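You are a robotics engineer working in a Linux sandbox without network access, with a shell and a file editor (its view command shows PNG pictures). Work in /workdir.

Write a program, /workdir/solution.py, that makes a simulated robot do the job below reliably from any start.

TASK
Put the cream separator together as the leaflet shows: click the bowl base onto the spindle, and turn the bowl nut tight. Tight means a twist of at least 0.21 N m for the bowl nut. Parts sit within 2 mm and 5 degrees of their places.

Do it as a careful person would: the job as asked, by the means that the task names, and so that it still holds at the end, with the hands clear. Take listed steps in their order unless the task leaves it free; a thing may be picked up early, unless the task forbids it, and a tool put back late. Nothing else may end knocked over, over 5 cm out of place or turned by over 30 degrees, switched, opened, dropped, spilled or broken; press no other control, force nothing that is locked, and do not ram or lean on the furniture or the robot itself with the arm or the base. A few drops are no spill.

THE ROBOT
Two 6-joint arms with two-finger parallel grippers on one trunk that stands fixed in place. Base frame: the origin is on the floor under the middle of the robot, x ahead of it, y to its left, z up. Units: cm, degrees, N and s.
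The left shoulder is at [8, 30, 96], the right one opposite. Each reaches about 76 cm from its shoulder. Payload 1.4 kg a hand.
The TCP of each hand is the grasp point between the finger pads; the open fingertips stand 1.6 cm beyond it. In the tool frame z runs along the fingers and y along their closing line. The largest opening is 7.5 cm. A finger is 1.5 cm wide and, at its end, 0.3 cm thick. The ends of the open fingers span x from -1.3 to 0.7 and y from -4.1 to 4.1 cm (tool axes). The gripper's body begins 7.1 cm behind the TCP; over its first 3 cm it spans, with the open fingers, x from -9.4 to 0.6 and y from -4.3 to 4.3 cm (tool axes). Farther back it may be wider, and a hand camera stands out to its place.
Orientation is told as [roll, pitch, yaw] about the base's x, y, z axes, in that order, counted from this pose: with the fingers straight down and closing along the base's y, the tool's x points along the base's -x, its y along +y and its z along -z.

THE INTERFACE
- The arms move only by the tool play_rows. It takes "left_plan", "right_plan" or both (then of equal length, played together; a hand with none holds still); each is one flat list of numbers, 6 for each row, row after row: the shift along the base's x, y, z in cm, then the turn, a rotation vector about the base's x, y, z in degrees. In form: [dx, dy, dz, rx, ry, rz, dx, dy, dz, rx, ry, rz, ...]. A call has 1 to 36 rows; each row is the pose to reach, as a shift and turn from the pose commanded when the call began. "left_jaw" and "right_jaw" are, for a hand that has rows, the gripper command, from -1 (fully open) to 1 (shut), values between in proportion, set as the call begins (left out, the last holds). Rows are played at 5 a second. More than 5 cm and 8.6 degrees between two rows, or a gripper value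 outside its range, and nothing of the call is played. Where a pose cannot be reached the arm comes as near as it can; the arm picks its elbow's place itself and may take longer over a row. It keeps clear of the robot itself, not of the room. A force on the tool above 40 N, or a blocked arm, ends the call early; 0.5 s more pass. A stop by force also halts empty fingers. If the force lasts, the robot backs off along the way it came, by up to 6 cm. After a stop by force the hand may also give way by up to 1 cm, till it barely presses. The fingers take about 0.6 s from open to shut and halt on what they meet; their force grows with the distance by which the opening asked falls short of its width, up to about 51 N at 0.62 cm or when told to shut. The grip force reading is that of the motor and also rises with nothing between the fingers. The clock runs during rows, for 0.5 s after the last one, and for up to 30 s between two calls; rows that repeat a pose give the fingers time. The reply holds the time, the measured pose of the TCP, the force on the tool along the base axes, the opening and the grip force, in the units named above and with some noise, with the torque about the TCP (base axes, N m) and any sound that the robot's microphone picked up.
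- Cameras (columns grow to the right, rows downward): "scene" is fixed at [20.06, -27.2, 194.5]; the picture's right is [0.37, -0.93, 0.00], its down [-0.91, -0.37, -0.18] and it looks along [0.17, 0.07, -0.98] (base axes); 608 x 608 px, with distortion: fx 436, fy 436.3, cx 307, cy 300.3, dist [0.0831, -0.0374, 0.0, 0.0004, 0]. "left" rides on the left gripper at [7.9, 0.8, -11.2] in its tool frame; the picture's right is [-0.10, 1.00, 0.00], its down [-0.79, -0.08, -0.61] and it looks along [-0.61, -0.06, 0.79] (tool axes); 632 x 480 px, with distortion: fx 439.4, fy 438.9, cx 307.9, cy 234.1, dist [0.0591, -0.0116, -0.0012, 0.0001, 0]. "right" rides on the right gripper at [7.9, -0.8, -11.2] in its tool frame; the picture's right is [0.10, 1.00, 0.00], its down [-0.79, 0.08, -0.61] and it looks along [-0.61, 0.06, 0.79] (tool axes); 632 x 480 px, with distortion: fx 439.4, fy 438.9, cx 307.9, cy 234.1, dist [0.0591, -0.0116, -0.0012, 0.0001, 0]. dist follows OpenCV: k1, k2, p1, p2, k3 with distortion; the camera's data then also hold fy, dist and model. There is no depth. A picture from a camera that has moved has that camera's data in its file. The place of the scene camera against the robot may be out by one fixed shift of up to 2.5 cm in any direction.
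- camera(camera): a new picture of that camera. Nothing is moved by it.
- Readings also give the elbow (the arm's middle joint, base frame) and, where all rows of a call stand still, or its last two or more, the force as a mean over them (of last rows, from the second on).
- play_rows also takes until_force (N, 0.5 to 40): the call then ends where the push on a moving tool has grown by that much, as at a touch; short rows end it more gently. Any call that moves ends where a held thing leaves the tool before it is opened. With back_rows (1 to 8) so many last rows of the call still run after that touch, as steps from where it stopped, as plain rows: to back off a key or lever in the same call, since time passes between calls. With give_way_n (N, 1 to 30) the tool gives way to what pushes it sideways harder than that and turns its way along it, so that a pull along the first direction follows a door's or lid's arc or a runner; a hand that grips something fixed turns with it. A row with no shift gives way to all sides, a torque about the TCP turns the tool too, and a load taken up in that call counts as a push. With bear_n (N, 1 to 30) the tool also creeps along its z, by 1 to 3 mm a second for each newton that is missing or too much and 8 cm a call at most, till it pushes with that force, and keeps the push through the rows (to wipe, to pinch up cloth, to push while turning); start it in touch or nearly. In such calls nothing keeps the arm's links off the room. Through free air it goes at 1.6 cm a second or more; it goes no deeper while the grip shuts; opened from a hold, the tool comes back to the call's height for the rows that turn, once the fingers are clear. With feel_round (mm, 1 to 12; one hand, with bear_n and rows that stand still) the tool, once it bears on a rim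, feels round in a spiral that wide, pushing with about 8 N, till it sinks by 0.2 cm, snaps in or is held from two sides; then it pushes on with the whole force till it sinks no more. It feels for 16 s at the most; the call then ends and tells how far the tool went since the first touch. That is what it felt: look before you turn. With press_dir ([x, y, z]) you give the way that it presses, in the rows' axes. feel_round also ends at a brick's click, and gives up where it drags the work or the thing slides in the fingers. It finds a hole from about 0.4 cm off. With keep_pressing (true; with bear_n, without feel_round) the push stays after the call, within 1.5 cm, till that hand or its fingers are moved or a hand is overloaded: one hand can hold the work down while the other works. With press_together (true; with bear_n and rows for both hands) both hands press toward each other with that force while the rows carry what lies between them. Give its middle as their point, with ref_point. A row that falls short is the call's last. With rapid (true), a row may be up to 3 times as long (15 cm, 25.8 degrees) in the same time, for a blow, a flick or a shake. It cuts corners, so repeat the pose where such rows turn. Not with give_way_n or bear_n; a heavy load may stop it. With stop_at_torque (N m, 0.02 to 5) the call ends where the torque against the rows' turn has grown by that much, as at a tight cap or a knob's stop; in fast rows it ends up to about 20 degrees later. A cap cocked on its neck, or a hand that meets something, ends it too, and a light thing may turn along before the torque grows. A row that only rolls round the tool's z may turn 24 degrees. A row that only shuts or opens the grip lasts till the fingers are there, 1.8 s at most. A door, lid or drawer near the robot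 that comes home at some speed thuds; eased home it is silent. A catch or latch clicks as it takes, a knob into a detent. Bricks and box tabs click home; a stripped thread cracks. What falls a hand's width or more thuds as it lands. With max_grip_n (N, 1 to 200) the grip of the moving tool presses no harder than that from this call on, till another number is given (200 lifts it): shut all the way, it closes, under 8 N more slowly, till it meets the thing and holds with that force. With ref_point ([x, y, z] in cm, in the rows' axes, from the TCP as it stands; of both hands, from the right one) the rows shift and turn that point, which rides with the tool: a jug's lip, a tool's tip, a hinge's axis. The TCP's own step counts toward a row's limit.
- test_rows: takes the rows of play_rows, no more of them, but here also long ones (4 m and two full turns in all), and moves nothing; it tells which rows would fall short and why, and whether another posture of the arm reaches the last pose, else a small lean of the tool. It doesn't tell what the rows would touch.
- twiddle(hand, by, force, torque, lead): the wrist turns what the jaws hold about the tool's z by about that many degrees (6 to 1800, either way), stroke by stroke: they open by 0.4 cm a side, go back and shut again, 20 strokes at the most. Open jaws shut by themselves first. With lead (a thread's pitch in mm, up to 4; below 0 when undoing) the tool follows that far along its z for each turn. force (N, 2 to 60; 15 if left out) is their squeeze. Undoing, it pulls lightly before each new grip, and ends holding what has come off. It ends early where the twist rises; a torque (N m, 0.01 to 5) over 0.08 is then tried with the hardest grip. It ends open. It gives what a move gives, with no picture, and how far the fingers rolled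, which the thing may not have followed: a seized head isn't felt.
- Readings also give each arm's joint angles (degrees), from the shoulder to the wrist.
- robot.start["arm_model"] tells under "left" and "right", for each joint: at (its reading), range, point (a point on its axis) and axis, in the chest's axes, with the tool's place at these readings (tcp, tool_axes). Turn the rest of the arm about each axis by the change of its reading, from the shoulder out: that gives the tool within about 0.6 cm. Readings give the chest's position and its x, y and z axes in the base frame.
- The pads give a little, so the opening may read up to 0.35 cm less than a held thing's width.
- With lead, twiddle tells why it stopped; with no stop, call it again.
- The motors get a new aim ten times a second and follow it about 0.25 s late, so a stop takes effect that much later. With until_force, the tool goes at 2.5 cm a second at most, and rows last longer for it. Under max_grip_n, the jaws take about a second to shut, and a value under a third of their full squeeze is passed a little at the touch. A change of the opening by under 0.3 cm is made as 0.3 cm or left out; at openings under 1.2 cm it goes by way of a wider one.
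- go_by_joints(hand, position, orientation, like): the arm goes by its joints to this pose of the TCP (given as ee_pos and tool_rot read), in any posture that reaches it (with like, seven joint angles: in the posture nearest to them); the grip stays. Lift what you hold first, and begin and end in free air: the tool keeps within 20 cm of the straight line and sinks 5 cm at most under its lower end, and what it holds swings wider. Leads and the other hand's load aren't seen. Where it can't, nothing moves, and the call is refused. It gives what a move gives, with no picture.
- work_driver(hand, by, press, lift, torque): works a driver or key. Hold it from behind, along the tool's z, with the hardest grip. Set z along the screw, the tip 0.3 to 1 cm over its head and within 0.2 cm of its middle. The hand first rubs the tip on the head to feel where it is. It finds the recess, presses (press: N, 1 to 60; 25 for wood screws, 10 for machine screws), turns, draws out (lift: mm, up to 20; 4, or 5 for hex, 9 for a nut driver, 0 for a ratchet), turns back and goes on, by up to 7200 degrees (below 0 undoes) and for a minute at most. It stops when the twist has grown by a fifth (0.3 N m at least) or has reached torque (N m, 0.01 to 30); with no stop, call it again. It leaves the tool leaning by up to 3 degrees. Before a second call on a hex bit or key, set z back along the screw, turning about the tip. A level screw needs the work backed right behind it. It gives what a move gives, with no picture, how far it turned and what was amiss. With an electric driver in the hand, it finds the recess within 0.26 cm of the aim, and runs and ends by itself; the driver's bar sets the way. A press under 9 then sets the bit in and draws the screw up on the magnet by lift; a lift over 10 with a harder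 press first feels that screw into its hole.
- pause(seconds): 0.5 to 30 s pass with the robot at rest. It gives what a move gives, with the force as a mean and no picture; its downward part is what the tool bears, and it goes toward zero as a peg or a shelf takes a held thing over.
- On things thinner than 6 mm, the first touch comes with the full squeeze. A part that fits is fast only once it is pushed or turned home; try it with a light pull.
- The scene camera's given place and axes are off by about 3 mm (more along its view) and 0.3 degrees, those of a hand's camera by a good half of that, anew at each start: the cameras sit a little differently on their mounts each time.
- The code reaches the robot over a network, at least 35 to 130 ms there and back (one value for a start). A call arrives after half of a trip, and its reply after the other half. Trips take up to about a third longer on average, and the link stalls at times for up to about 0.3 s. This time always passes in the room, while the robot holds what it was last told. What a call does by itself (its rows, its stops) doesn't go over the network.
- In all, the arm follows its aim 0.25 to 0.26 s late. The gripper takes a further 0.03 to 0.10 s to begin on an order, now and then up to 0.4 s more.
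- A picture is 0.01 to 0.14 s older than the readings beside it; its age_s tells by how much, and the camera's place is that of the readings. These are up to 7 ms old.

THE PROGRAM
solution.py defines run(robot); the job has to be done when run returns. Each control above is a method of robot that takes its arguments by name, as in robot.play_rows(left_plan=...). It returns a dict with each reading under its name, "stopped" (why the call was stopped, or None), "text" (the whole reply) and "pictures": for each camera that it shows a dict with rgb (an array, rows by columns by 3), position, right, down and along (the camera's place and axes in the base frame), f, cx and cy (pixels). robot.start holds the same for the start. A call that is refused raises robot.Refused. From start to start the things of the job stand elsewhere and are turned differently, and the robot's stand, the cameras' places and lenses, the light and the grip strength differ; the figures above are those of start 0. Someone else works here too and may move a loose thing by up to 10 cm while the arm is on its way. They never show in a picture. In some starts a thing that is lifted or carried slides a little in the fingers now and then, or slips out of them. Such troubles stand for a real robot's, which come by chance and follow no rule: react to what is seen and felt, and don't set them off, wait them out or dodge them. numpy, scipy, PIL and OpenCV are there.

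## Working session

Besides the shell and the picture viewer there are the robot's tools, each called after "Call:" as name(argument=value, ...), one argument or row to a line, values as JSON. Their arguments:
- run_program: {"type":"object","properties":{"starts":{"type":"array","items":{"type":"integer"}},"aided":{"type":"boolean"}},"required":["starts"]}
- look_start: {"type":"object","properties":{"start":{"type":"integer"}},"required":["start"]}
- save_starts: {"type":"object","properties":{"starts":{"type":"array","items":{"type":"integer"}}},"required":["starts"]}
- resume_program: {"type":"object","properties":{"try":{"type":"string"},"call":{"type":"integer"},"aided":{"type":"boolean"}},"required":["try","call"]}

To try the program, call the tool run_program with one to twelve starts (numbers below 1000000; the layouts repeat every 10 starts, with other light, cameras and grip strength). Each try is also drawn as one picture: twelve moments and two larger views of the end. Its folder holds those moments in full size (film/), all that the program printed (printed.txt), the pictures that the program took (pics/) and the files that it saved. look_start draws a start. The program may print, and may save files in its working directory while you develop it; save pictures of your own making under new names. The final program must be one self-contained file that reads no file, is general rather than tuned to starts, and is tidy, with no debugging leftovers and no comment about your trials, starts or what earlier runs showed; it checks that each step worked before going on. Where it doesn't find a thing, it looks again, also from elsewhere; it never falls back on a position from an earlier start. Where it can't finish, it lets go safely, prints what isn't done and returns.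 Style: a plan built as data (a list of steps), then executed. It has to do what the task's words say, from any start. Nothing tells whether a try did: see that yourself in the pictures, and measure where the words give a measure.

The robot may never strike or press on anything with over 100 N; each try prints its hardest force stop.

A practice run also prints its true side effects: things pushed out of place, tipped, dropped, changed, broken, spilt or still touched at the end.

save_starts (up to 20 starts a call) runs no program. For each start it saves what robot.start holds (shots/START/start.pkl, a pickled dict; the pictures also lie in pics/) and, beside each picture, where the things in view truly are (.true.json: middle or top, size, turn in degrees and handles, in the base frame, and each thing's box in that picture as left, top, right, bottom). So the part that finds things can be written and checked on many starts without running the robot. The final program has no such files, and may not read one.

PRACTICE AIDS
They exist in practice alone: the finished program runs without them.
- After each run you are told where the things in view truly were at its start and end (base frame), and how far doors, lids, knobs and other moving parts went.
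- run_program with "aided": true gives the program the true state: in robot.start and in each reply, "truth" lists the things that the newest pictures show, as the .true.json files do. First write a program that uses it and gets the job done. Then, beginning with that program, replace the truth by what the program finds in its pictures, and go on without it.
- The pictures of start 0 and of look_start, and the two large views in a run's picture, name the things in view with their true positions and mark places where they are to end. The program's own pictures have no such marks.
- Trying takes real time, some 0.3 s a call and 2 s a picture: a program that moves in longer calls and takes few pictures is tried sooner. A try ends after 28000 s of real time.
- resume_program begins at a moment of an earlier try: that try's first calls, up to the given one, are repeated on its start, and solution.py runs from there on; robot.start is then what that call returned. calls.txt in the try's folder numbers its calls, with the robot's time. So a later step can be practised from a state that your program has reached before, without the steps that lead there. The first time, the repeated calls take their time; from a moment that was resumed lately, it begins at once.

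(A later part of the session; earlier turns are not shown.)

```bash
cd /workdir; ls; wc src/*.py; cat src/g_job.py
```

```text
__pycache__
ba0.py
ba1.pkl
ba1.py
ba2.py
ba3.pkl
ba3.py
build.py
cfg.py
chan.pkl
col.py
crop.py
crops.py
devlib.py
devpre.py
devrun.py
dv.py
e1.py
e2.py
ed.py
err1.py
err2.py
err3.py
errdata.pkl
find20.pkl
find25.pkl
fingers.py
fl.py
geo.py
gt.pkl
hough.py
hough_peg.py
hs.py
kin.py
late.sh
leaf.py
lg.sh
low.py
ls.py
m1.txt
m2.txt
main.py
mock.py
nut.sh
pegfit.py
pics
poses.py
poses0.pkl
poses12.pkl
poses2.pkl
poses22.pkl
prof0.py
prof1.py
ps.py
runs
sh.py
shots
slips.py
solution.py
src
src_bak1
src_bak2
src_bak3
src_bak4
src_bak5
start0
t_askew.py
t_block.py
t_chan.py
t_chan2.py
t_chan3.py
t_col.py
t_col2.py
t_elbow.py
t_find.py
t_fing.py
t_hold.py
t_hook.py
t_lag.py
t_load.py
t_load2.py
t_plan.py
t_route.py
t_study.py
t_w.py
t_yaw.py
tape.py
tile.py
v
vis.py
yaws.py
   105    423   3189 src/a_geometry.py
   198   1526  11695 src/b_shapes.py
   348   2282  17900 src/c_picture.py
   417   2457  21338 src/d_arm.py
   238   1456  12779 src/e_world.py
   274   1905  14107 src/f_plan.py
   578   3266  29619 src/g_job.py
  2158  13315 110627 total
# ---------------------------------------------------------------- the job

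@dataclass
class Step:
    """One part of the leaflet. Heights are those of its foot above the table."""
    kind: str
    onto: str               # the part that centres it
    seat: float
    mouth: float            # where it first has to fit
    hover: float            # where it is lined up
    within: float = 0.07    # and how closely
    yaw: float = 0          # counted from the crank
    drop: float = 0         # how far above its seat the fingers have to let it go
    play: bool = True       # whether it has any on the part that centres it
    hidden: bool = False    # whether it goes out of sight on its way down
    unguided: bool = False  # whether it has to be centred by eye
    held: str = None        # what is done before they do
    finish: str = None      # what brings it home after that


DISCS = 7
PLAN = [
    Step("bowl base", "drive unit", 8.24, 9.5, 10.4, held="click"),
    Step("bowl seal", "bowl base", 8.98, 10.2, 18.9, drop=1.3, finish="push_seal"),
    Step("milk distributor", "bowl base", 9.92, 17.9, 18.9),
    *[Step("cone disc", "bowl base", 10.37 + .415 * i, 14.2, 18.9, .14, drop=.8) for i in range(DISCS)],
    Step("top disc", "bowl base", 10.37 + .415 * DISCS, 14.2, 18.9, .1),
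    Step("bowl hood", "bowl base", 9.5, 11.2, 18.9),
    Step("bowl nut", "bowl base", 16.72, 17.95, 19.4, drop=1.1, held="start_thread", finish="tighten"),
    Step("bowl guard", "drive unit", 7.83, 8.45, 18.8),
    Step("skim spout", "bowl guard", 12.83, 13.3, 18.8, yaw=120),
    Step("cream spout", "skim spout", 14.83, 16.15, 18.8, yaw=-120),
    Step("float chamber", "cream spout", 16.75, 17.25, 18.8),
    Step("milk float", "float chamber", 18.73, 21.25, 22.1, unguided=True),
    Step("milk tank", "float chamber", 20.68, 21.25, 22.4),
    Step("tank stopper", "milk tank", 21.42, 23.2, 24.2, drop=1.1, play=False, hidden=True, held="press_in",
         finish="push_stopper"),
]
WORK_AREA = ((20, -85), (86, 47))
PARKED = np.array([-70, 0, 90, 80, 90, 0.])
TRIES = 6
SEATED = np.array([.2, .2, 3, 3])   # how far aside, high, leaning and turned a part may be seen on its seat
TIGHT = 0.32                        # N m as read: the twist asked for and the joints' friction
THREAD = 0.15                       # the nut's way in one turn


class Job:
    """Carries out the steps of the plan."""

    def __init__(self, robot):
        self.world = World(robot)
        self.way_back = None

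    # Getting about

    def travel(self, arm, goal):
        for other in self.world.arms:
            if other is not arm and goal is not PARKED:
                self.park(other)
        stations = route(self.world, arm, goal)
        legs = [arm.ramp(pair) for pair in zip(stations, stations[1:])]
        arm.play(np.vstack([np.vstack([rows, rows[-1]]) for rows in legs] + [goal]))

    def park(self, *arms):
        for arm in arms:
            if np.abs(arm.wish - PARKED).max() > 1:
                self.travel(arm, PARKED)

    def open_hand(self, arm, opening):
        """Sets the empty fingers to an opening; higher up if they would meet something here."""
        for _ in range(3):
            swept = np.vstack([arm.finger_spheres(arm.joints, width) for width in np.linspace(arm.opening, opening, 8)])
            if clearance(swept, self.world.bodies()) < 0.4:
                arm.slide(raised(arm.pose(), 3))
        arm.jaws(opening)

    def aim(self, arm, target, below, within_cm, thing=None):
        """Brings the tool to the pose that target() gives, looking again till the pictures agree."""
        for attempt in range(5):
            if arm.solve(target())[1] > 0.05:
                raise Trouble("the place is out of reach")
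            if not attempt or length(arm.offset(target())) > 2:
                self.travel(arm, arm.run_up(target()))
            arm.settle(target(), below, within_cm if attempt else 0.3)
            self.look(arm, thing)
            miss = arm.miss(arm.station(target(), below))
            log("  aim", attempt, miss)  # DEV
            if miss < within_cm * (1.3 + 0.3 * attempt):
                return
        raise Trouble("the hand does not come to rest over its place")

    # Seeing

    def survey(self):
        """Finds the parts in the scene picture, then looks them over with each hand."""
        world = self.world
        self.park(*world.arms)
        picture = world.scene.snap()
        wanted = ["drive unit"] + [step.kind for step in PLAN]
        hits = {kind: search(picture, kind, levels_of(kind)[0], *WORK_AREA) for kind in set(wanted)}
        for kind, place in share_out(wanted, hits):
            world.enter(picture, world.add(kind), place, 3.0)
            wanted.remove(kind)
        world.study(picture, world.scene, 0.1, rough=False)
        dev_picture(world, picture)  # DEV
        world.front = min((thing.place[0] for thing in world.standing()), default=35)
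        for arm in world.arms[::-1]:
            azimuths = [arm.azimuth(thing.place) for thing in world.standing() if arm.distance(thing.place) < 66] or [0]
            for i, azimuth in enumerate(np.linspace(min(azimuths) + 8, max(azimuths) - 8, 5)[::-1]):
                reach, height, pitch = ((36, 97, 0), (46, 95, 22))[i % 2]
                place = arm.chain.pivots[0] * [1, 1, 0] + turned((reach, height), math.radians(azimuth))
                self.travel(arm, arm.solve(pitched(place, azimuth, pitch))[0])
                world.look(arm)
        for thing in world.things: log(thing.kind, thing.place, thing.yaw, thing.seen)  # DEV
        for part in [world.add(kind) for kind in wanted] + world.standing():
            if part.kind in PARTS and not part.seen:
                with suppress(Trouble):
                    self.find(part)
        if not world.drive.standing:
            raise Trouble("the drive unit is not to be seen")

    def find(self, part):
        """Looks for a part where it was last, then where the scene picture suggests, then all over the table."""
        world = self.world

        def places():
            if part.place.any():
                yield part.place
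            self.park(*world.arms)
            picture = world.scene.snap()
            hits = [hit for level in levels_of(part.kind) for hit in search(picture, part.kind, level, *WORK_AREA)]
            for _, place in open_hits(part.kind, sorted(hits, key=lambda hit: -hit[0]), world.taken(part, {}))[:4]:
                yield place
            for y, x in itertools.product(range(-75, 40, 22), (6, 26)):
                yield np.array([world.front + x, y, TABLE])

        for place in places():
            for _ in range(3):
                view = viewpoint(world, part, np.append(place[:2], TABLE))
                log("FIND", part.kind, place, bool(view))  # DEV
                if not view:
                    break
                self.travel(*view)
                part.standing = False
                picture, shares = world.look(view[0])
                world.spot(picture, part, place, shares)
                if not part.standing:
                    break
                world.look(view[0])
                if length((part.place - place)[:2]) < 3:
                    return
                place = part.place
        raise Trouble(f"the {part.kind} is not to be seen standing on the table")

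    def look(self, arm, thing=None):
        """Takes a picture, and makes sure of the part in the hand and of the thing that the hand is going for."""
        expected = thing and thing.pose
        picture, shares = self.world.look(arm)
        if arm.load:
            self.see_load(arm, picture)
        if thing:
            moved = length(step_between(expected, thing.pose) / [2, 2, .7, 1, 1, 15]) > 1
            thing.seen = not moved and (shares.get(thing, 0) > 0.38 or self.lies_askew(picture, thing))
            if not thing.seen:
                raise Trouble(f"the {thing.kind} is not where it was")
        return picture

    def lies_askew(self, picture, part):
        """Whether a part shows tipped on its stand."""
        if not part.stand:
            return False
        pivot, leans = part.place + UP, turned((14, 0), np.linspace(0, 2 * math.pi, 8, False))
        guesses = swayed(part.pose, pivot, np.c_[0 * leans, leans])
        pose, share = picture.best_fit(part.shape, guesses, 0.7, self.world.bodies(part), pivot, SITTING)
        log("  askew", share, step_between(part.pose, pose))  # DEV
        return share > 0.55

    def see_load(self, arm, picture):
        """Measures how the part lies in the hand, where it may have slid."""
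        part, tool, others = arm.load, arm.pose(), self.world.bodies(arm.load)
        shown, whole = (len(picture.outline(part.shape, tool @ arm.hold, bodies)) for bodies in (others, []))
        if shown < whole / 2:
            return
        grip, turn = GRIPS[part.kind], np.kron(np.eye(2), tool[:3, :3])
        spread = turn @ np.diag(np.square([.25, .06, .25, grip.wobble, 5, grip.wobble])) @ turn.T
        pads, across = carry(tool, np.array([0.1, 0, grip.depth])), tool[:3, 1]
        slides = [[0, 0, -down, *across * tilt] for down in (0, -0.3, 0.3, 0.8) for tilt in (0, -12, 12, -26, 26)]
        slides += [[0, 0, 0, *np.cross(across, UP) * grip.wobble * lean] for lean in (-1.6, 1.6)]
        guesses = swayed(tool @ arm.hold, pads, slides)
        pose, share = picture.best_fit(part.shape, guesses, 0.52 + grip.wobble / 40, others, pads, spread)
        log("  load", share, "moved", step_between(arm.hold, np.linalg.inv(tool) @ pose), "tilt", tilt_of(pose), "opening", arm.opening)  # DEV
        if share < 0.36:
            raise Trouble(f"the {part.kind} is not to be seen in the hand")
        arm.hold = np.linalg.inv(tool) @ pose

    def inspect(self, arm, part, seat):
        """Measures how a part sits on its seat: its shift and turn from there. Returns whether it was seen.

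        Without an arm, or if that one does not see the part, it is looked at from a step back.
        """
        world, spouted = self.world, bool(part.shape.blocks)
        for attempt in range(3):
            if arm is None or spouted or seat.hidden or attempt:
                view = viewpoint(world, part, carry(part.pose, np.array([6 * spouted, 0, 1 + 2 * attempt])))
                if not view:
                    continue
                self.travel(*view)
                arm = view[0]
            picture = self.look(arm)
            yaw = facing(picture, part.shape, part.place, part.yaw, 30) if spouted else part.yaw
            guesses = [upright(part.place, yaw)] + [
                nudged(upright(seat.place, yaw), np.array([0, 0, height, *lean, 0]))
                for height in (0, .5, 1, seat.mouth) for lean in ((0, 0), (8, 0), (-8, 0), (0, 8), (0, -8))]
            pose, share = picture.best_fit(part.shape, guesses, 0.55, world.bodies(part), part.place, SITTING,
                                           seat.place[2] - 0.3)
            part.miss = step_between(upright(seat.place, seat.yaw if spouted else yaw), pose)
            log("  left", part.place - seat.place, share, part.miss); dev_truth(world, part, pose)  # DEV
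            if share > 0.5 - 0.05 * attempt:
                return True
        return False

    # Handling

    def take(self, part, leg):
        """Grips a part and lifts it clear."""
        world, arm, grip = self.world, leg.arm, leg.grip
        rise = grip.headroom(part)

        def grasp():
            return grip.tool(part.place, part.yaw + leg.heading, leg.pitch, leg.side)

        self.open_hand(arm, grip.opening(grip.gap))
        world.belief.blur(part.cells[:2], 0.15)
        self.aim(arm, lambda: raised(grasp(), rise), rise, 0.11, part)
        arm.slide(grasp())
        if arm.offset(grasp())[2] > 0.7:
            raise Trouble("the fingers are held up")
        arm.trim(grasp(), 0.25, 0.2)
        arm.jaws(0, 6, 9)
        arm.jaws(0, grip.force, 4)
        log("  shut", arm.offset(grasp()), arm.opening, arm.reading[arm.side + "_gripper_force"])  # DEV
        if abs(arm.opening - grip.width) > 0.5:
            arm.jaws(grip.opening(grip.gap))
            raise Trouble(f"the fingers did not close on the {part.kind}")
        stand, lifted = part.stand, raised(grasp(), max(rise, world.lift_for(part, part.place)))
        origin = stand_site(stand, part.kind) if stand else table_site(world.drive, part.place)
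        self.way_back = replace(leg, site=origin, yaw=part.yaw) if stand or part.place[2] < TABLE + 1 else leg
        arm.load, arm.hold, part.standing, part.stand = part, np.linalg.inv(arm.pose()) @ part.pose, False, None
        arm.hold[1, 3] = -leg.side * grip.aside
        arm.slide(lifted)
        if stand:
            world.jog(stand)
        self.look(arm)

    def lower(self, leg):
        """Lines the part in the hand up over its site and lowers it there."""
        arm, site = leg.arm, leg.site
        for attempt in range(5):
            slack = 0.08 + 0.03 * attempt
            self.aim(arm, lambda: leg.tool(site.hover), site.hover - site.mouth, site.within, site.stand)
            dev_truth(self.world, arm.load, arm.pose() @ arm.hold)  # DEV
            if self.lines_up(leg, slack) and self.lands(leg) and (not site.unguided or self.centres(leg, slack)):
                return
            arm.slide(leg.tool(site.hover))
        raise Trouble(f"the {arm.load.kind} does not go down to its place")

    def lines_up(self, leg, slack):
        """Stops just above a close fit, if that is some way down. Returns whether the part is in line there."""
        arm, site = leg.arm, leg.site
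        brink = site.drop if site.drop > site.mouth else site.mouth + 0.7
        if site.within >= 0.1 or site.hover - brink < 1:
            return True
        arm.slide(leg.tool(brink))
        self.look(arm)
        log("  brink", arm.offset(leg.tool(brink))); dev_truth(self.world, arm.load, arm.pose() @ arm.hold)  # DEV
< truncated lines 377-392 >
... if arm.offset(leg.tool(site.drop))[2] < (0.33 if site.stand else 0.43):
                return True
        return False

    def centres(self, leg, slack):
        """Moves a part that has landed to the middle of its site. Returns whether it is there."""
        arm = leg.arm
        for _ in range(3):
            if abs(arm.offset(leg.tool(0))[0]) < slack:
                break
            arm.trim(leg.tool(0.05), 0.07, 0.3)
            self.look(arm)
            log("  centred", arm.offset(leg.tool(0))); dev_truth(self.world, arm.load, arm.pose() @ arm.hold)  # DEV
        return length(arm.offset(leg.tool(0))[:2]) < slack + 0.03

    def circle(self, leg):
        """Moves a part that has caught on a rim round in a spiral, under a light push, for it to drop in."""
        height, turns = leg.arm.offset(leg.tool(0))[2] - 0.1, np.linspace(0, 3, 28)
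        spiral = turned([1, 0], math.pi * (1 + 2 * turns))[:, :2] * (0.15 + 0.08 * turns)[:, None]
        leg.arm.sweep(np.array([leg.tool(height, *shift) for shift in [*spiral, (0, 0)]]), 4)
        log("  circled", leg.arm.offset(leg.tool(0)))  # DEV

    def let_go(self, leg):
        """Opens the fingers and rises clear of the part."""
        arm, site, part = leg.arm, leg.site, leg.arm.load
        pose = arm.pose() @ arm.hold
        arm.load, part.stand = None, site.stand
        part.put(site.place, bearing(pose[:, 0]), [.1, .1, .06, 2], site.anchor)
        arm.jaws(leg.grip.opening(leg.grip.slack))
        arm.slide(raised(arm.pose(), leg.grip.headroom(part)))

    def draw_near(self, part):
        """Hooks the fingertips into a spout that lies too far off for a grip, and draws it nearer."""
        if not part.shape.blocks:
            raise Trouble(f"no grip takes the {part.kind} to its place")
        arm, yaw, pitch = best_hold(self.world, part, SPOUT_HOOK, part.pose)
        ways = [np.linspace(0, turned((far, 0), math.radians(yaw + 180 + aside)), 2 * far)
                for far in (8, 6, 4, 2) for aside in (0, -20, 20)]
        ways = [way for way in ways if has_room(self.world, part, upright(part.place + way, part.yaw))]
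        if not ways:
            raise Trouble(f"there is no room to draw the {part.kind} nearer")
        log("DRAW", part.place, ways[0][-1], arm.side, pitch)  # DEV
        self.open_hand(arm, SPOUT_HOOK.width)
        self.aim(arm, lambda: raised(SPOUT_HOOK.tool(part.place, yaw, pitch), 2.5), 2.5, 0.15, part)
        hook = SPOUT_HOOK.tool(part.place, yaw, pitch)
        arm.slide(hook)
        arm.trim(hook, 0.3, 0.2)
        part.seen = False
        arm.sweep(frame(hook[:3, :3], hook[:3, 3] + np.vstack([ways[0], ways[0][-2]])), 1.5)
        part.put(part.place + ways[0][-1], part.yaw, [.5, .5, .03, 10])
        arm.slide(raised(arm.pose(), 3))

    # Bringing parts home

    def click(self, leg):
        """Presses the bowl base down till its catch is heard."""
        for force in (20, 28, 33):
            leg.arm.press(force)
            log("  press", force, step_between(upright(leg.site.place, leg.yaw), leg.arm.pose() @ leg.arm.hold), leg.arm.reading[leg.arm.side + "_ft_force"])  # DEV
            if "heard" in leg.arm.reading["text"]:
                return
        raise Trouble("the bowl base does not click onto the spindle")

    def reach_for(self, part, seat, grip, height):
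        """Brings the fingers down to a part that is on its way home. Returns the arm and the tool's pose."""
        arm, yaw, pitch = best_hold(self.world, part, grip, upright(seat.place + height * UP))

        def tool():
            return grip.tool(seat.place + height * UP, yaw, pitch)

        self.open_hand(arm, grip.opening(grip.gap))
        self.aim(arm, lambda: raised(tool(), 2.2), 1.8, 0.08)
        arm.slide(tool())
        return arm, tool()

    def push(self, part, seat, grip, height, force):
        """Pushes a part down with the fingertips. Returns whether it is then seen on its seat."""
        arm, tool = self.reach_for(part, seat, grip, height)
        arm.press(force)
        arm.slide(raised(tool, 2))
        part.put(seat.place, part.yaw, [.1, .1, .3, 2], seat.anchor)
        return self.inspect(arm, part, seat) and part.miss[2] < 0.16 and length(part.miss[3:5]) < 3

    def push_seal(self, seal, seat):
        """Pushes the seal down over the hub; one that lies askew is centred first."""
        for force in (22, 29, 33):
            for swing in (-45, 45) if length(seal.miss[3:5]) > 5 or force > 22 else ():
                arm, tool = self.reach_for(seal, seat, replace(SEAL_SQUEEZE, swing=swing), 0)
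                arm.jaws(0, 6, 9)
                log("  squeezed", arm.opening)  # DEV
                arm.jaws(FULL_OPENING)
                arm.slide(raised(tool, 3))
            if self.push(seal, seat, SEAL_PUSH, 0.2, force):
                return
        raise Trouble("the bowl seal does not go home")

    def press_in(self, leg):
        """Presses the stopper into its socket bit by bit, so as not to shove the tank aside."""
        arm = leg.arm
        for force in (12, 19, 25, 30):
            for _ in range(3):
                height = arm.offset(leg.tool(0))[2]
                arm.slide(leg.tool(height))
                arm.press(force, np.clip(height, 0, 0.3))
                log("  press", force, arm.offset(leg.tool(0)), tilt_of(arm.pose() @ arm.hold), arm.reading[arm.side + "_ft_force"])  # DEV
                if not 0.1 < arm.offset(leg.tool(0))[2] < height - 0.15:
                    break
            if force >= 25 and arm.offset(leg.tool(0))[2] < 0.15:
                return

    def push_stopper(self, stopper, seat):
        """Pushes the stopper down by its knob if it still stands high."""
        if stopper.miss[2] > 0.16 and not any(
                self.push(stopper, seat, STOPPER_PUSH, stopper.miss[2] - 0.4, force) for force in (28, 33)):
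            raise Trouble("the tank stopper does not go home")

    def start_thread(self, leg):
        """Gives the nut a first turn under a push, and makes sure that it is on its thread."""
        arm = leg.arm
        for _ in range(3):
            poses = np.array([replace(leg, yaw=leg.yaw - turn).tool(0.85) for turn in range(0, 51, 5)])
            with suppress(Stopped):
                arm.sweep(poses[np.cumprod(arm.reaches(poses)[1]) > 0], 6, stop_at_torque=0.25)
            self.look(arm)
            log("  started", arm.offset(leg.tool(0)), tilt_of(arm.pose() @ arm.hold)); dev_truth(self.world, arm.load, arm.pose() @ arm.hold)  # DEV
            if arm.offset(leg.tool(0))[2] < leg.site.mouth - 0.12:
                return
            arm.slide(raised(arm.pose(), 2))
            self.lower(leg)
        raise Trouble("the bowl nut does not go onto its thread")

    def tighten(self, nut, seat):
        """Turns the nut down with a light grip, then bit by bit with a hard one till its twist has been felt twice."""
        world, grip, height = self.world, GRIPS[nut.kind], nut.miss[2]
        arm, tool = self.reach_for(nut, seat, grip, height)
        azimuth, pitch = arm.azimuth(seat.place), 180 - tilt_of(tool)

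        def stroke(swings):
            return np.array([grip.tool(seat.place + height * UP, azimuth + swing, pitch) for swing in swings])

        def meets_twist(swings):
            try:
                arm.sweep(stroke(swings), 4 if height > 0.75 else 2, stop_at_torque=TIGHT)
            except Stopped as stop:
                return "torque" in str(stop)
            log("   twist", swings[-1], arm.twist(seat.place), arm.opening, arm.reading[arm.side + "_gripper_force"], "off", arm.offset(stroke(swings[-1:])[0]))  # DEV
            return arm.twist(seat.place) > TIGHT

        swings = np.linspace(-56, 56, 17)
        joints, reached = arm.reaches(stroke(swings))
        swings = swings[reached & (clearance(arm.body_spheres(joints), world.bodies()) > 1)]
        sink, felt = THREAD * np.ptp(swings) / 360, 0
        for count in range(int(height / sink) + 12):
            dev_state(self)  # DEV
            down = height < 0.04
            arm.jaws(grip.opening(grip.slack), rows=1)
            arm.sweep(stroke(swings[swings > wrap(bearing(arm.pose()[:, 2]) - azimuth) - 5]))
            arm.jaws(0, 48 if down else 12, 1)
            for piece in np.array_split(swings[::-1], len(swings) // 2 if down else 1):
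                felt += felt < 2 and meets_twist(piece) and down
            log("  stroke", count, height, "felt", felt)  # DEV
            height = max(height - sink, 0)
            if count % 4 == 3 or felt == 2:
                nut.put(seat.place + height * UP, nut.yaw, [.03, .03, .12, 2], seat.anchor)
                self.look(arm)
                height = nut.place[2] - seat.place[2]
                log("  nut", height); dev_truth(world, nut, nut.pose)  # DEV
                felt *= height < 0.12
                if felt == 2:
                    break
        arm.jaws(grip.opening(grip.slack))
        arm.slide(raised(arm.pose(), grip.headroom(nut)))
        nut.miss[2] = height
        if felt < 2:
            raise Trouble("the bowl nut does not come tight")

    # The steps

    def move_on(self, part, step, patience):
        """Takes a part one leg further on its way to its seat."""
        world, seat = self.world, self.seat_of(step)
        if not (part.standing and part.seen):
            if length((part.place - seat.place)[:2]) < 3 and self.check(None, part, step, patience):
                return
            self.find(part)
        leg = plan_leg(world, part, seat, 15) or plan_leg(world, part, seat, 50)
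        if leg is None:
            self.draw_near(part)
            return
        log("LEG", part.kind, leg.arm.side, leg.pitch, leg.side, "swing", wrap(part.yaw + leg.heading - leg.arm.azimuth(part.place)), wrap(leg.yaw + leg.heading - leg.arm.azimuth(leg.site.place)), "to", leg.site.place, "elbow", leg.arm.solve(raised(leg.grip.tool(part.place, part.yaw + leg.heading, leg.pitch, leg.side), 3))[0][2], leg.arm.solve(leg.grip.tool(leg.site.place + leg.site.hover * UP, leg.yaw + leg.heading, leg.pitch, leg.side))[0][2])  # DEV
        try:
            self.take(part, leg)
            self.lower(leg)
            if leg.site is seat and step.held:
                getattr(self, step.held)(leg)
        except Trouble:
            part.failures.append((leg.arm, leg.pitch))
            raise
        self.let_go(leg)
        if leg.site is seat and not self.check(leg.arm, part, step, patience):
            raise Trouble(f"the {part.kind} is not to be seen where it was put")

    def check(self, arm, part, step, patience):
        """Looks whether a part is on its seat, or on its way there for the step's finish. Returns whether it was seen."""
        seat = self.seat_of(step)
        rest = 0.6 * step.drop * bool(step.finish)
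        part.put(seat.place + rest * UP, part.yaw, [.1, .1, .06 + rest / 2, 2], seat.anchor)
        part.fitted = True
        part.fitted = part.seen = part.standing = self.inspect(arm, part, seat)
        faults = np.array([length(part.miss[:2]), part.miss[2], length(part.miss[3:5]), abs(part.miss[5])])
        if part.seen and (faults > ([.7, 1.6, 20, 20] if step.finish else SEATED * patience)).any():
            part.fitted = False
            part.put(seat.place + part.miss[:3], seat.yaw + part.miss[5], [.1, .1, .1, 2], seat.anchor)
            raise Trouble(f"the {part.kind} does not sit in its place")
        return part.seen

    def seat_of(self, step):
        """A part's seat: on the middle of the part below it or, if it has play, halfway to the spindle's axis."""
        drive, below = self.world.drive, self.world.standing(step.onto)[0]
        return Site(below, step.seat, step.hover - step.seat, step.mouth - step.seat, step.drop, step.within,
                    (drive.place - below.place)[:2] / 2 * step.play, drive.yaw + step.yaw, step.hidden, step.unguided)

    def fit(self, step):
        """Does one step of the plan. After a trouble it frees the hands and tries again."""
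        world = self.world
        loose = [thing for thing in world.things if thing.kind == step.kind and not thing.fitted]
        part = min(loose, key=lambda thing: (not thing.standing, world.arms[0].distance(thing.place)))
        for attempt in range(TRIES):
            try:
                for _ in range(5):
                    if not part.fitted:
                        self.move_on(part, step, 1 + 0.2 * attempt)
                if not part.fitted:
                    raise Trouble(f"the {part.kind} does not get to its place")
                if step.finish:
                    getattr(self, step.finish)(part, self.seat_of(step))
                return
            except (Trouble, ValueError) as trouble:
                log("TROUBLE", trouble, "" if isinstance(trouble, Trouble) else traceback.format_exc())  # DEV
                for arm in world.arms:
                    self.free(arm)
                if attempt == TRIES - 1:
                    raise Trouble(trouble) from trouble
                print(f"Trying again, as {trouble}.")

    def put_back(self, arm):
        """Sets the part in the hand down where it came from, or else on another free site."""
        world, part, back = self.world, arm.load, self.way_back
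        others = [replace(back, site=site, yaw=arm.azimuth(site.place) - back.heading)
                  for site in empty_stands(world, part) or empty_spots(world, part)]
        for leg in [back] + [leg for leg in others if leg.site.stand or has_room(world, part, upright(leg.site.place, leg.yaw))]:
            if arm.opening < back.grip.width / 2 - 0.1:
                return
            with suppress(Trouble):
                arm.slide(raised(arm.pose(), world.lift_for(part, (arm.pose() @ arm.hold)[:3, 3])))
                self.lower(leg)
                self.let_go(leg)
                return
        with suppress(Trouble):
            self.travel(arm, arm.run_up(back.tool(back.site.hover)))
            arm.slide(back.tool(back.site.drop))
            self.let_go(back)

    def free(self, arm):
        """Empties a hand and lifts it clear."""
        if arm.load:
            self.put_back(arm)
        if arm.load:
            arm.load.put((arm.pose() @ arm.hold)[:3, 3], arm.load.yaw, [3, 3, 3, 10])
            arm.load.standing, arm.load = False, None
        with suppress(Trouble):
            if clearance(arm.spheres(arm.joints[None]), self.world.bodies())[0] < 1.5:
                arm.jaws(arm.opening + 1)
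                arm.slide(raised(arm.pose(), 5))


def run(robot):
    job = Job(robot)
    undone = list(PLAN)
    try:
        job.survey()
        while undone:
            job.fit(undone[0])
            del undone[0]
    except Trouble as trouble:
        print(f"Stopped, as {trouble}. Not done: {', '.join(step.kind for step in undone)}.")
    with suppress(Trouble):
        job.park(*job.world.arms)
```

```bash
cd /workdir; sed -n 250,280p src/g_job.py; cat src/f_plan.py
```

```text
        arm.slide(lifted)
        if stand:
            world.jog(stand)
        self.look(arm)

    def lower(self, leg):
        """Lines the part in the hand up over its site and lowers it there."""
        arm, site = leg.arm, leg.site
        for attempt in range(5):
            slack = 0.08 + 0.03 * attempt
            self.aim(arm, lambda: leg.tool(site.hover), site.hover - site.mouth, site.within, site.stand)
            dev_truth(self.world, arm.load, arm.pose() @ arm.hold)  # DEV
            if self.lines_up(leg, slack) and self.lands(leg) and (not site.unguided or self.centres(leg, slack)):
                return
            arm.slide(leg.tool(site.hover))
        raise Trouble(f"the {arm.load.kind} does not go down to its place")

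    def lines_up(self, leg, slack):
        """Stops just above a close fit, if that is some way down. Returns whether the part is in line there."""
        arm, site = leg.arm, leg.site
        brink = site.drop if site.drop > site.mouth else site.mouth + 0.7
        if site.within >= 0.1 or site.hover - brink < 1:
            return True
        arm.slide(leg.tool(brink))
        self.look(arm)
        log("  brink", arm.offset(leg.tool(brink))); dev_truth(self.world, arm.load, arm.pose() @ arm.hold)  # DEV
        if abs(arm.offset(leg.tool(brink))[1]) > slack:
            return False
        arm.trim(leg.tool(brink), 0.07, 0.25)
        return True

# ---------------------------------------------------------------- grips, sites and routes

@dataclass
class Grip:
    """How a part is held."""
    width: float            # of what lies between the pads
    low: float              # the fingers' lowest corner above the part's foot
    depth: float            # where along the fingers the part touches them
    aside: float = 0        # from the part's axis to the wall that is pinched
    gap: float = 0.9        # beside each finger on the way in
    slack: float = 0.45     # beside each finger when it lets go
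    force: float = 200
    pitch: float = 40       # the tool's lean that suits best
    swing: float = 0        # and its yaw, from the line out of the shoulder
    sag: float = 0          # how far the part's weight bends it toward the fingers, unknown to the joints
    wobble: float = 1.5     # how far it may lean sideways between the pads

    def opening(self, room):
        return min(self.width + 2 * room, FULL_OPENING)

    def headroom(self, part):
        """How far the tool rises from the part to be clear of it."""
        return max(part.shape.height - self.low + 1.5, 3.0)

    def tool(self, place, yaw, pitch, side=0):
        """The tool's pose on a part whose foot is at the place."""
        axes = pitched(place, yaw, pitch)[:3, :3]
        shift = axes @ [-0.1, side * self.aside, -self.depth]
        shift[2] = self.low - axes[2] @ [FINGER_BACK, 0, 1.6]
        return frame(axes, place + shift)


GRIPS = {
    "bowl base": Grip(1.6, 4.5, 0, pitch=30),
    "bowl seal": Grip(.39, -.15, 1.2, aside=2.945, gap=.65, slack=.3, force=15, pitch=55),
    "milk distributor": Grip(2.36, 2.6, .3),
    "cone disc": Grip(4.96, -.75, .6, force=15, wobble=7),
    "top disc": Grip(3.08, 1.45, .8),
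    "bowl hood": Grip(6.26, 2.2, .3),
    "bowl nut": Grip(3.18, .32, 1, slack=.7),
    "bowl guard": Grip(.36, 3.9, .7, aside=4.86, gap=.7, slack=.55),
    "skim spout": Grip(.28, 1.05, .9, aside=5.33, gap=.6, slack=.55),
    "cream spout": Grip(.28, 1.05, .9, aside=5.33, gap=.6, slack=.55),
    "float chamber": Grip(6.3, 2.3, .5),
    "milk float": Grip(1.4, 1.1, 1, gap=.7, slack=.3, force=25, pitch=35),
    "milk tank": Grip(.42, 4.0, .2, aside=6.69, gap=.8, slack=.6, pitch=30, sag=.11),
    "tank stopper": Grip(2.22, 6.0, .7, pitch=45),
}
SEAL_PUSH = Grip(5.6, .5, .9, gap=0)                # a fingertip on either side of the seal
SEAL_SQUEEZE = Grip(6.36, -.2, .7, gap=.6)          # round the seal and the flange under it
STOPPER_PUSH = Grip(.6, 8.1, 1.1, gap=0, pitch=50)  # both fingertips on its knob
SPOUT_HOOK = Grip(1.5, 1.35, 5.4, gap=0, pitch=55)  # both fingertips behind a spout's near wall


@dataclass
class Site:
    """A place for a part, counted from another thing."""
    anchor: Thing
    height: float               # of the part's foot above the table
    hover: float                # the height above that from which it is lowered
    mouth: float = 0            # the height above it at which it first has to fit
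    drop: float = 0             # the height above it at which the fingers have to let go
    within: float = 0.25        # how closely it has to be lined up
    offset: tuple = (0, 0)
    yaw: float = 0
    hidden: bool = False        # whether the part goes out of sight on its way down
    unguided: bool = False      # whether nothing centres it there

    @property
    def stand(self):
        return None if self.anchor.kind in PARTS else self.anchor

    @property
    def place(self):
        return np.append(self.anchor.place[:2] + self.offset, TABLE + self.height)


@dataclass
class Leg:
    """One arm's move of a part to a site."""
    grip: Grip
    arm: Arm
    pitch: float
    side: int
    heading: float              # the tool's yaw less the part's
    site: Site
    yaw: float                  # the part's at the site
    cost: float

    def tool(self, height, out=0, left=0):
        """The tool's pose that has the part at a height above the site, and so far outward and to the left of it."""
        shift = spin(UP * self.arm.azimuth(self.site.place)) @ [out, left - self.side * self.grip.sag, height]
        return upright(self.site.place + shift, self.yaw) @ np.linalg.inv(self.arm.hold)


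def stand_site(stand, kind):
    height = STANDS[kind][1]
    top = stand.shape.height - height
    return Site(stand, height, top + 1.9, top, within=0.07 if kind == "tank stopper" else 0.09)


def table_site(anchor, place):
    return Site(anchor, 0, 2.5, offset=(place - anchor.place)[:2])


def clearance(spheres, bodies):
    """How far each set of spheres keeps from the table and the bodies."""
    points, radii = spheres[..., :3], spheres[..., 3]
    gaps = points[..., 2] - TABLE
    for shape, pose in bodies:
        near = points[..., 2] - radii < pose[2, 3] + shape.height + 3
        near &= np.hypot(points[..., 0] - pose[0, 3], points[..., 1] - pose[1, 3]) - radii < shape.span + 3
        if near.any():
            gaps[near] = np.minimum(gaps[near], shape.clearance(within(pose, points[near])))
    return (gaps - radii).min(-1)


def has_room(world, part, poses):
    """Whether the part keeps clear of the others at all these poses on the table."""
    tips = spheres_at(carry(raised(poses, 0.6), part.shape.hull()), 0.0)
    return clearance(tips, world.bodies(part)).min() > 0.55


def holds(world, part, grip, pose, rise, room, leeway=15):
    """The ways to hold a part at a pose, with a rise above it free: {way: (cost, heading)}.

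    A way is an arm, a pitch within the leeway, a side and, for a part that is not round, the heading.
    """
    place, yaw = pose[:3, 3], bearing(pose[:, 0])
    bodies = [(other.shape, other.pose) for other in world.standing() if other is not part] + [(part.shape, pose)]
    pitches, found = [pitch for pitch in range(20, 75, 5) if abs(pitch - grip.pitch) <= leeway], {}
    for arm in [arm for arm in world.arms if arm.distance(place) < 80]:
        swing = 65 if part.shape.blocks else 45
        headings = [h for h in range(-180, 180, 10) if abs(wrap(yaw + h - arm.azimuth(place) - grip.swing)) < swing]
        ways = np.array(list(itertools.product(pitches, (1, -1) if grip.aside else (0,), headings)))
        tools = np.array([grip.tool(place, yaw + heading, pitch, side) for pitch, side, heading in ways])
        joints, reached = arm.reaches(np.stack([raised(tools, h) for h in (0, rise / 2, rise + 2.5)], 1))
        ways, tools, joints = (values[reached.all(1)] for values in (ways, tools, joints))
        if not len(ways):
            continue
        fingers = clearance(arm.finger_spheres(joints[:, 0], grip.opening(room)), bodies)
        body = clearance(arm.body_spheres(joints), bodies).min(1)
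        for (pitch, side, heading), tool, angles, finger_gap, body_gap in zip(ways, tools, joints, fingers, body):
            swung = wrap(yaw + heading - arm.azimuth(tool[:3, 3]) - grip.swing)
            cramp = max(0, angles[:, 2].max() - 135, 46 - angles[:, 2].min())
            cost = (((pitch - grip.pitch) / 15) ** 2 + (swung / 30) ** 2 + (cramp / 10) ** 2 + 4 * max(0, 0.5 - finger_gap)
                    + max(0, 2.5 - body_gap) + part.failures.count((arm, pitch)))
            way = (arm, pitch, side, heading if part.shape.blocks else None)
            if finger_gap > 0.03 and body_gap > 0.4 and cost < found.get(way, (math.inf,))[0]:
                found[way] = (cost, heading)
    return found


def best_hold(world, part, grip, pose):
    """The arm, the tool's yaw and the pitch that suit best to work on a part where it is."""
    ways = holds(world, part, grip, pose, 2.5, grip.gap)
    if not ways:
        raise Trouble(f"no hand gets at the {part.kind}")
    (arm, pitch, _, _), (_, heading) = min(ways.items(), key=lambda way: way[1][0])
    return arm, bearing(pose[:, 0]) + heading, pitch


def best_leg(grip, starts, ends, site, yaw):
    """The cheapest leg between the holds at two places, or None."""
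    legs = [Leg(grip, *way[:3], starts[way][1], site, yaw + ends[way][1] - starts[way][1], starts[way][0] + ends[way][0])
            for way in starts if way in ends]
    return min(legs, key=lambda leg: leg.cost, default=None)


def empty_stands(world, part):
    """The sites on empty stands of a part's kind that both arms reach best."""
    taken = [other.stand for other in world.standing()]
    stands = world.standing(STANDS[part.kind][0]) if part.kind in STANDS else []
    empty = [stand for stand in stands if stand.seen and stand not in taken]
    empty.sort(key=lambda stand: max(arm.distance(stand.place) for arm in world.arms))
    return [stand_site(stand, part.kind) for stand in empty[:3]]


def empty_spots(world, part):
    """The roomiest sites on the table that both arms reach."""
    others = [(other.shape, other.pose) for other in world.standing() if other is not part]
    spots = np.array([(world.front + x, y, TABLE + 30) for x in range(2, 25, 2) for y in range(-50, 20, 2)])
    angles = np.linspace(0, 2 * math.pi, 16, False)
    disc = np.vstack([turned((part.shape.radius * share, -29.4), angles) for share in (0.5, 1)])
    gaps = np.min([shape.clearance(within(pose, spots[:, None] + disc)).min(1) for shape, pose in others], 0)
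    far = np.max([arm.distance(spots) for arm in world.arms], 0)
    merit = np.where(gaps > 1.2, np.minimum(gaps, 5) - 0.5 * np.maximum(far - 56, 0), -math.inf)
    sites = []
    while len(sites) < 3 and merit.max() > -math.inf:
        spot = spots[merit.argmax()]
        sites.append(table_site(world.drive, spot))
        merit[length(spots - spot) < 7] = -math.inf
    return sites


def plan_leg(world, part, seat, leeway):
    """The next leg of a part's way to its seat: straight there, or to a resting site for another grip."""
    grip = GRIPS[part.kind]
    if grip.low < 0 and part.place[2] < TABLE + 1:
        grip = replace(grip, low=.06, depth=.9)
    rise = grip.headroom(part)
    starts = holds(world, part, grip, part.pose, max(rise, world.lift_for(part, part.place)), grip.gap, leeway)
    ends = holds(world, part, grip, upright(seat.place + seat.drop * UP, seat.yaw),
                 max(seat.hover - seat.drop, rise - 2.5), grip.slack, leeway)
    direct = best_leg(grip, starts, ends, seat, seat.yaw)
    choices = [(direct.cost, direct)] if direct else []
    for site in (empty_stands(world, part) or empty_spots(world, part)) if starts else ():
        if choices and min(cost for cost, _ in choices) < 4.5:
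            break
        for yaw in range(-180, 180, 30) if part.shape.blocks else (0,):
            pose = upright(site.place, yaw)
            if site.height or has_room(world, part, pose):
                middles = holds(world, part, grip, pose, max(site.hover, rise), grip.gap, leeway)
                first, second = best_leg(grip, starts, middles, site, yaw), best_leg(grip, middles, ends, seat, 0)
                if first and second:
                    choices.append((first.cost + second.cost + 3, first))
    log("  plan", part.kind, part.place, len(starts), len(ends), "direct", direct and round(direct.cost, 1), [round(c, 1) for c, _ in choices])  # DEV
    return min(choices, key=lambda choice: choice[0])[1] if choices else None


def viewpoint(world, part, place):
    """The arm and the joints for the best view of a place where a part may be, or None."""
    ways = np.array(list(itertools.product((0, -30, 30), (0, 15, 30), (20, 25, 30, 36))))
    bodies, views = world.bodies(), []
    for arm in world.arms:
        axes = np.array([pitched(place, arm.azimuth(place) + swing, pitch)[:3, :3] for swing, pitch, _ in ways])
        ahead = arm.mount[:3, 3] + np.outer(ways[:, 2], [-0.37, 0, 0.93])
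        tools = frame(axes, place - (axes @ ahead[..., None])[..., 0])
        joints, reached = arm.reaches(tools)
        free = reached & (clearance(arm.spheres(joints), bodies) > 3)
        for way, tool, angles in zip(ways[free], tools[free], joints[free]):
            hidden = not in_sight(place[None] + UP, (tool @ arm.mount)[:3, 3], world.bodies(part))[0]
            views.append((np.abs(way) @ [0.1, 0.3, 1] + 30 * hidden, arm, angles))
    return min(views, key=lambda view: view[0])[1:] if views else None


def route(world, arm, goal):
    """Joint stations from where the arm is to a goal that keep the arm and its load clear of everything."""
    def via(joints, height, reach=math.inf, swing=0):
        pose = arm.pose(joints + swing * np.eye(6)[0])
        pose[2, 3] = max(pose[2, 3], height)
        out = (pose[:3, 3] - arm.chain.pivots[0]) * [1, 1, 0]
        pose[:3, 3] -= out * max(0, 1 - reach / length(out))
        return arm.chain.solve(pose @ np.linalg.inv(arm.fingers), joints, arm.flaws)[0]

    def candidates():
        yield [start, goal]
        for swing, height in itertools.product((0, 6, -6), range(84, 117, 4)):
            up, over = via(start, height, swing=swing), via(goal, height)
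            yield [start, up, over, goal]
            for reach in () if swing else (44, 35):
                yield [start, up, via(start, height, reach), via(goal, height, reach), over, goal]

    def shortfalls(stations):
        """By how much a way lacks the room that is wished for, and the room that is needed."""
        path = np.vstack([start, arm.ramp(stations, 2.0)])
        gaps = clearance(arm.spheres(path), bodies)
        gone = np.append(0, np.cumsum(length(np.diff(arm.pose(path)[:, :3, 3], axis=0))))
        wished = np.minimum(gaps[0] + 0.2 * gone, gaps[-1] + 0.2 * (gone[-1] - gone))
        return (np.minimum(wished, 2.5) - gaps).max(), (np.minimum(wished - 0.5, 0.4) - gaps).max()

    start, bodies, tried = arm.wish, world.bodies(arm.load) + [(TRUNK, upright(UP * TABLE))], []
    for stations in candidates():
        lack, harm = shortfalls(stations)
        if harm <= 0:
            tried.append((lack, stations))
        if lack < 0.15:
            break
    if not tried:
        raise Trouble("there is no free way for the arm")
    log("  route", len(tried), min(lack for lack, _ in tried))  # DEV
    return min(tried, key=lambda attempt: attempt[0])[1]
```

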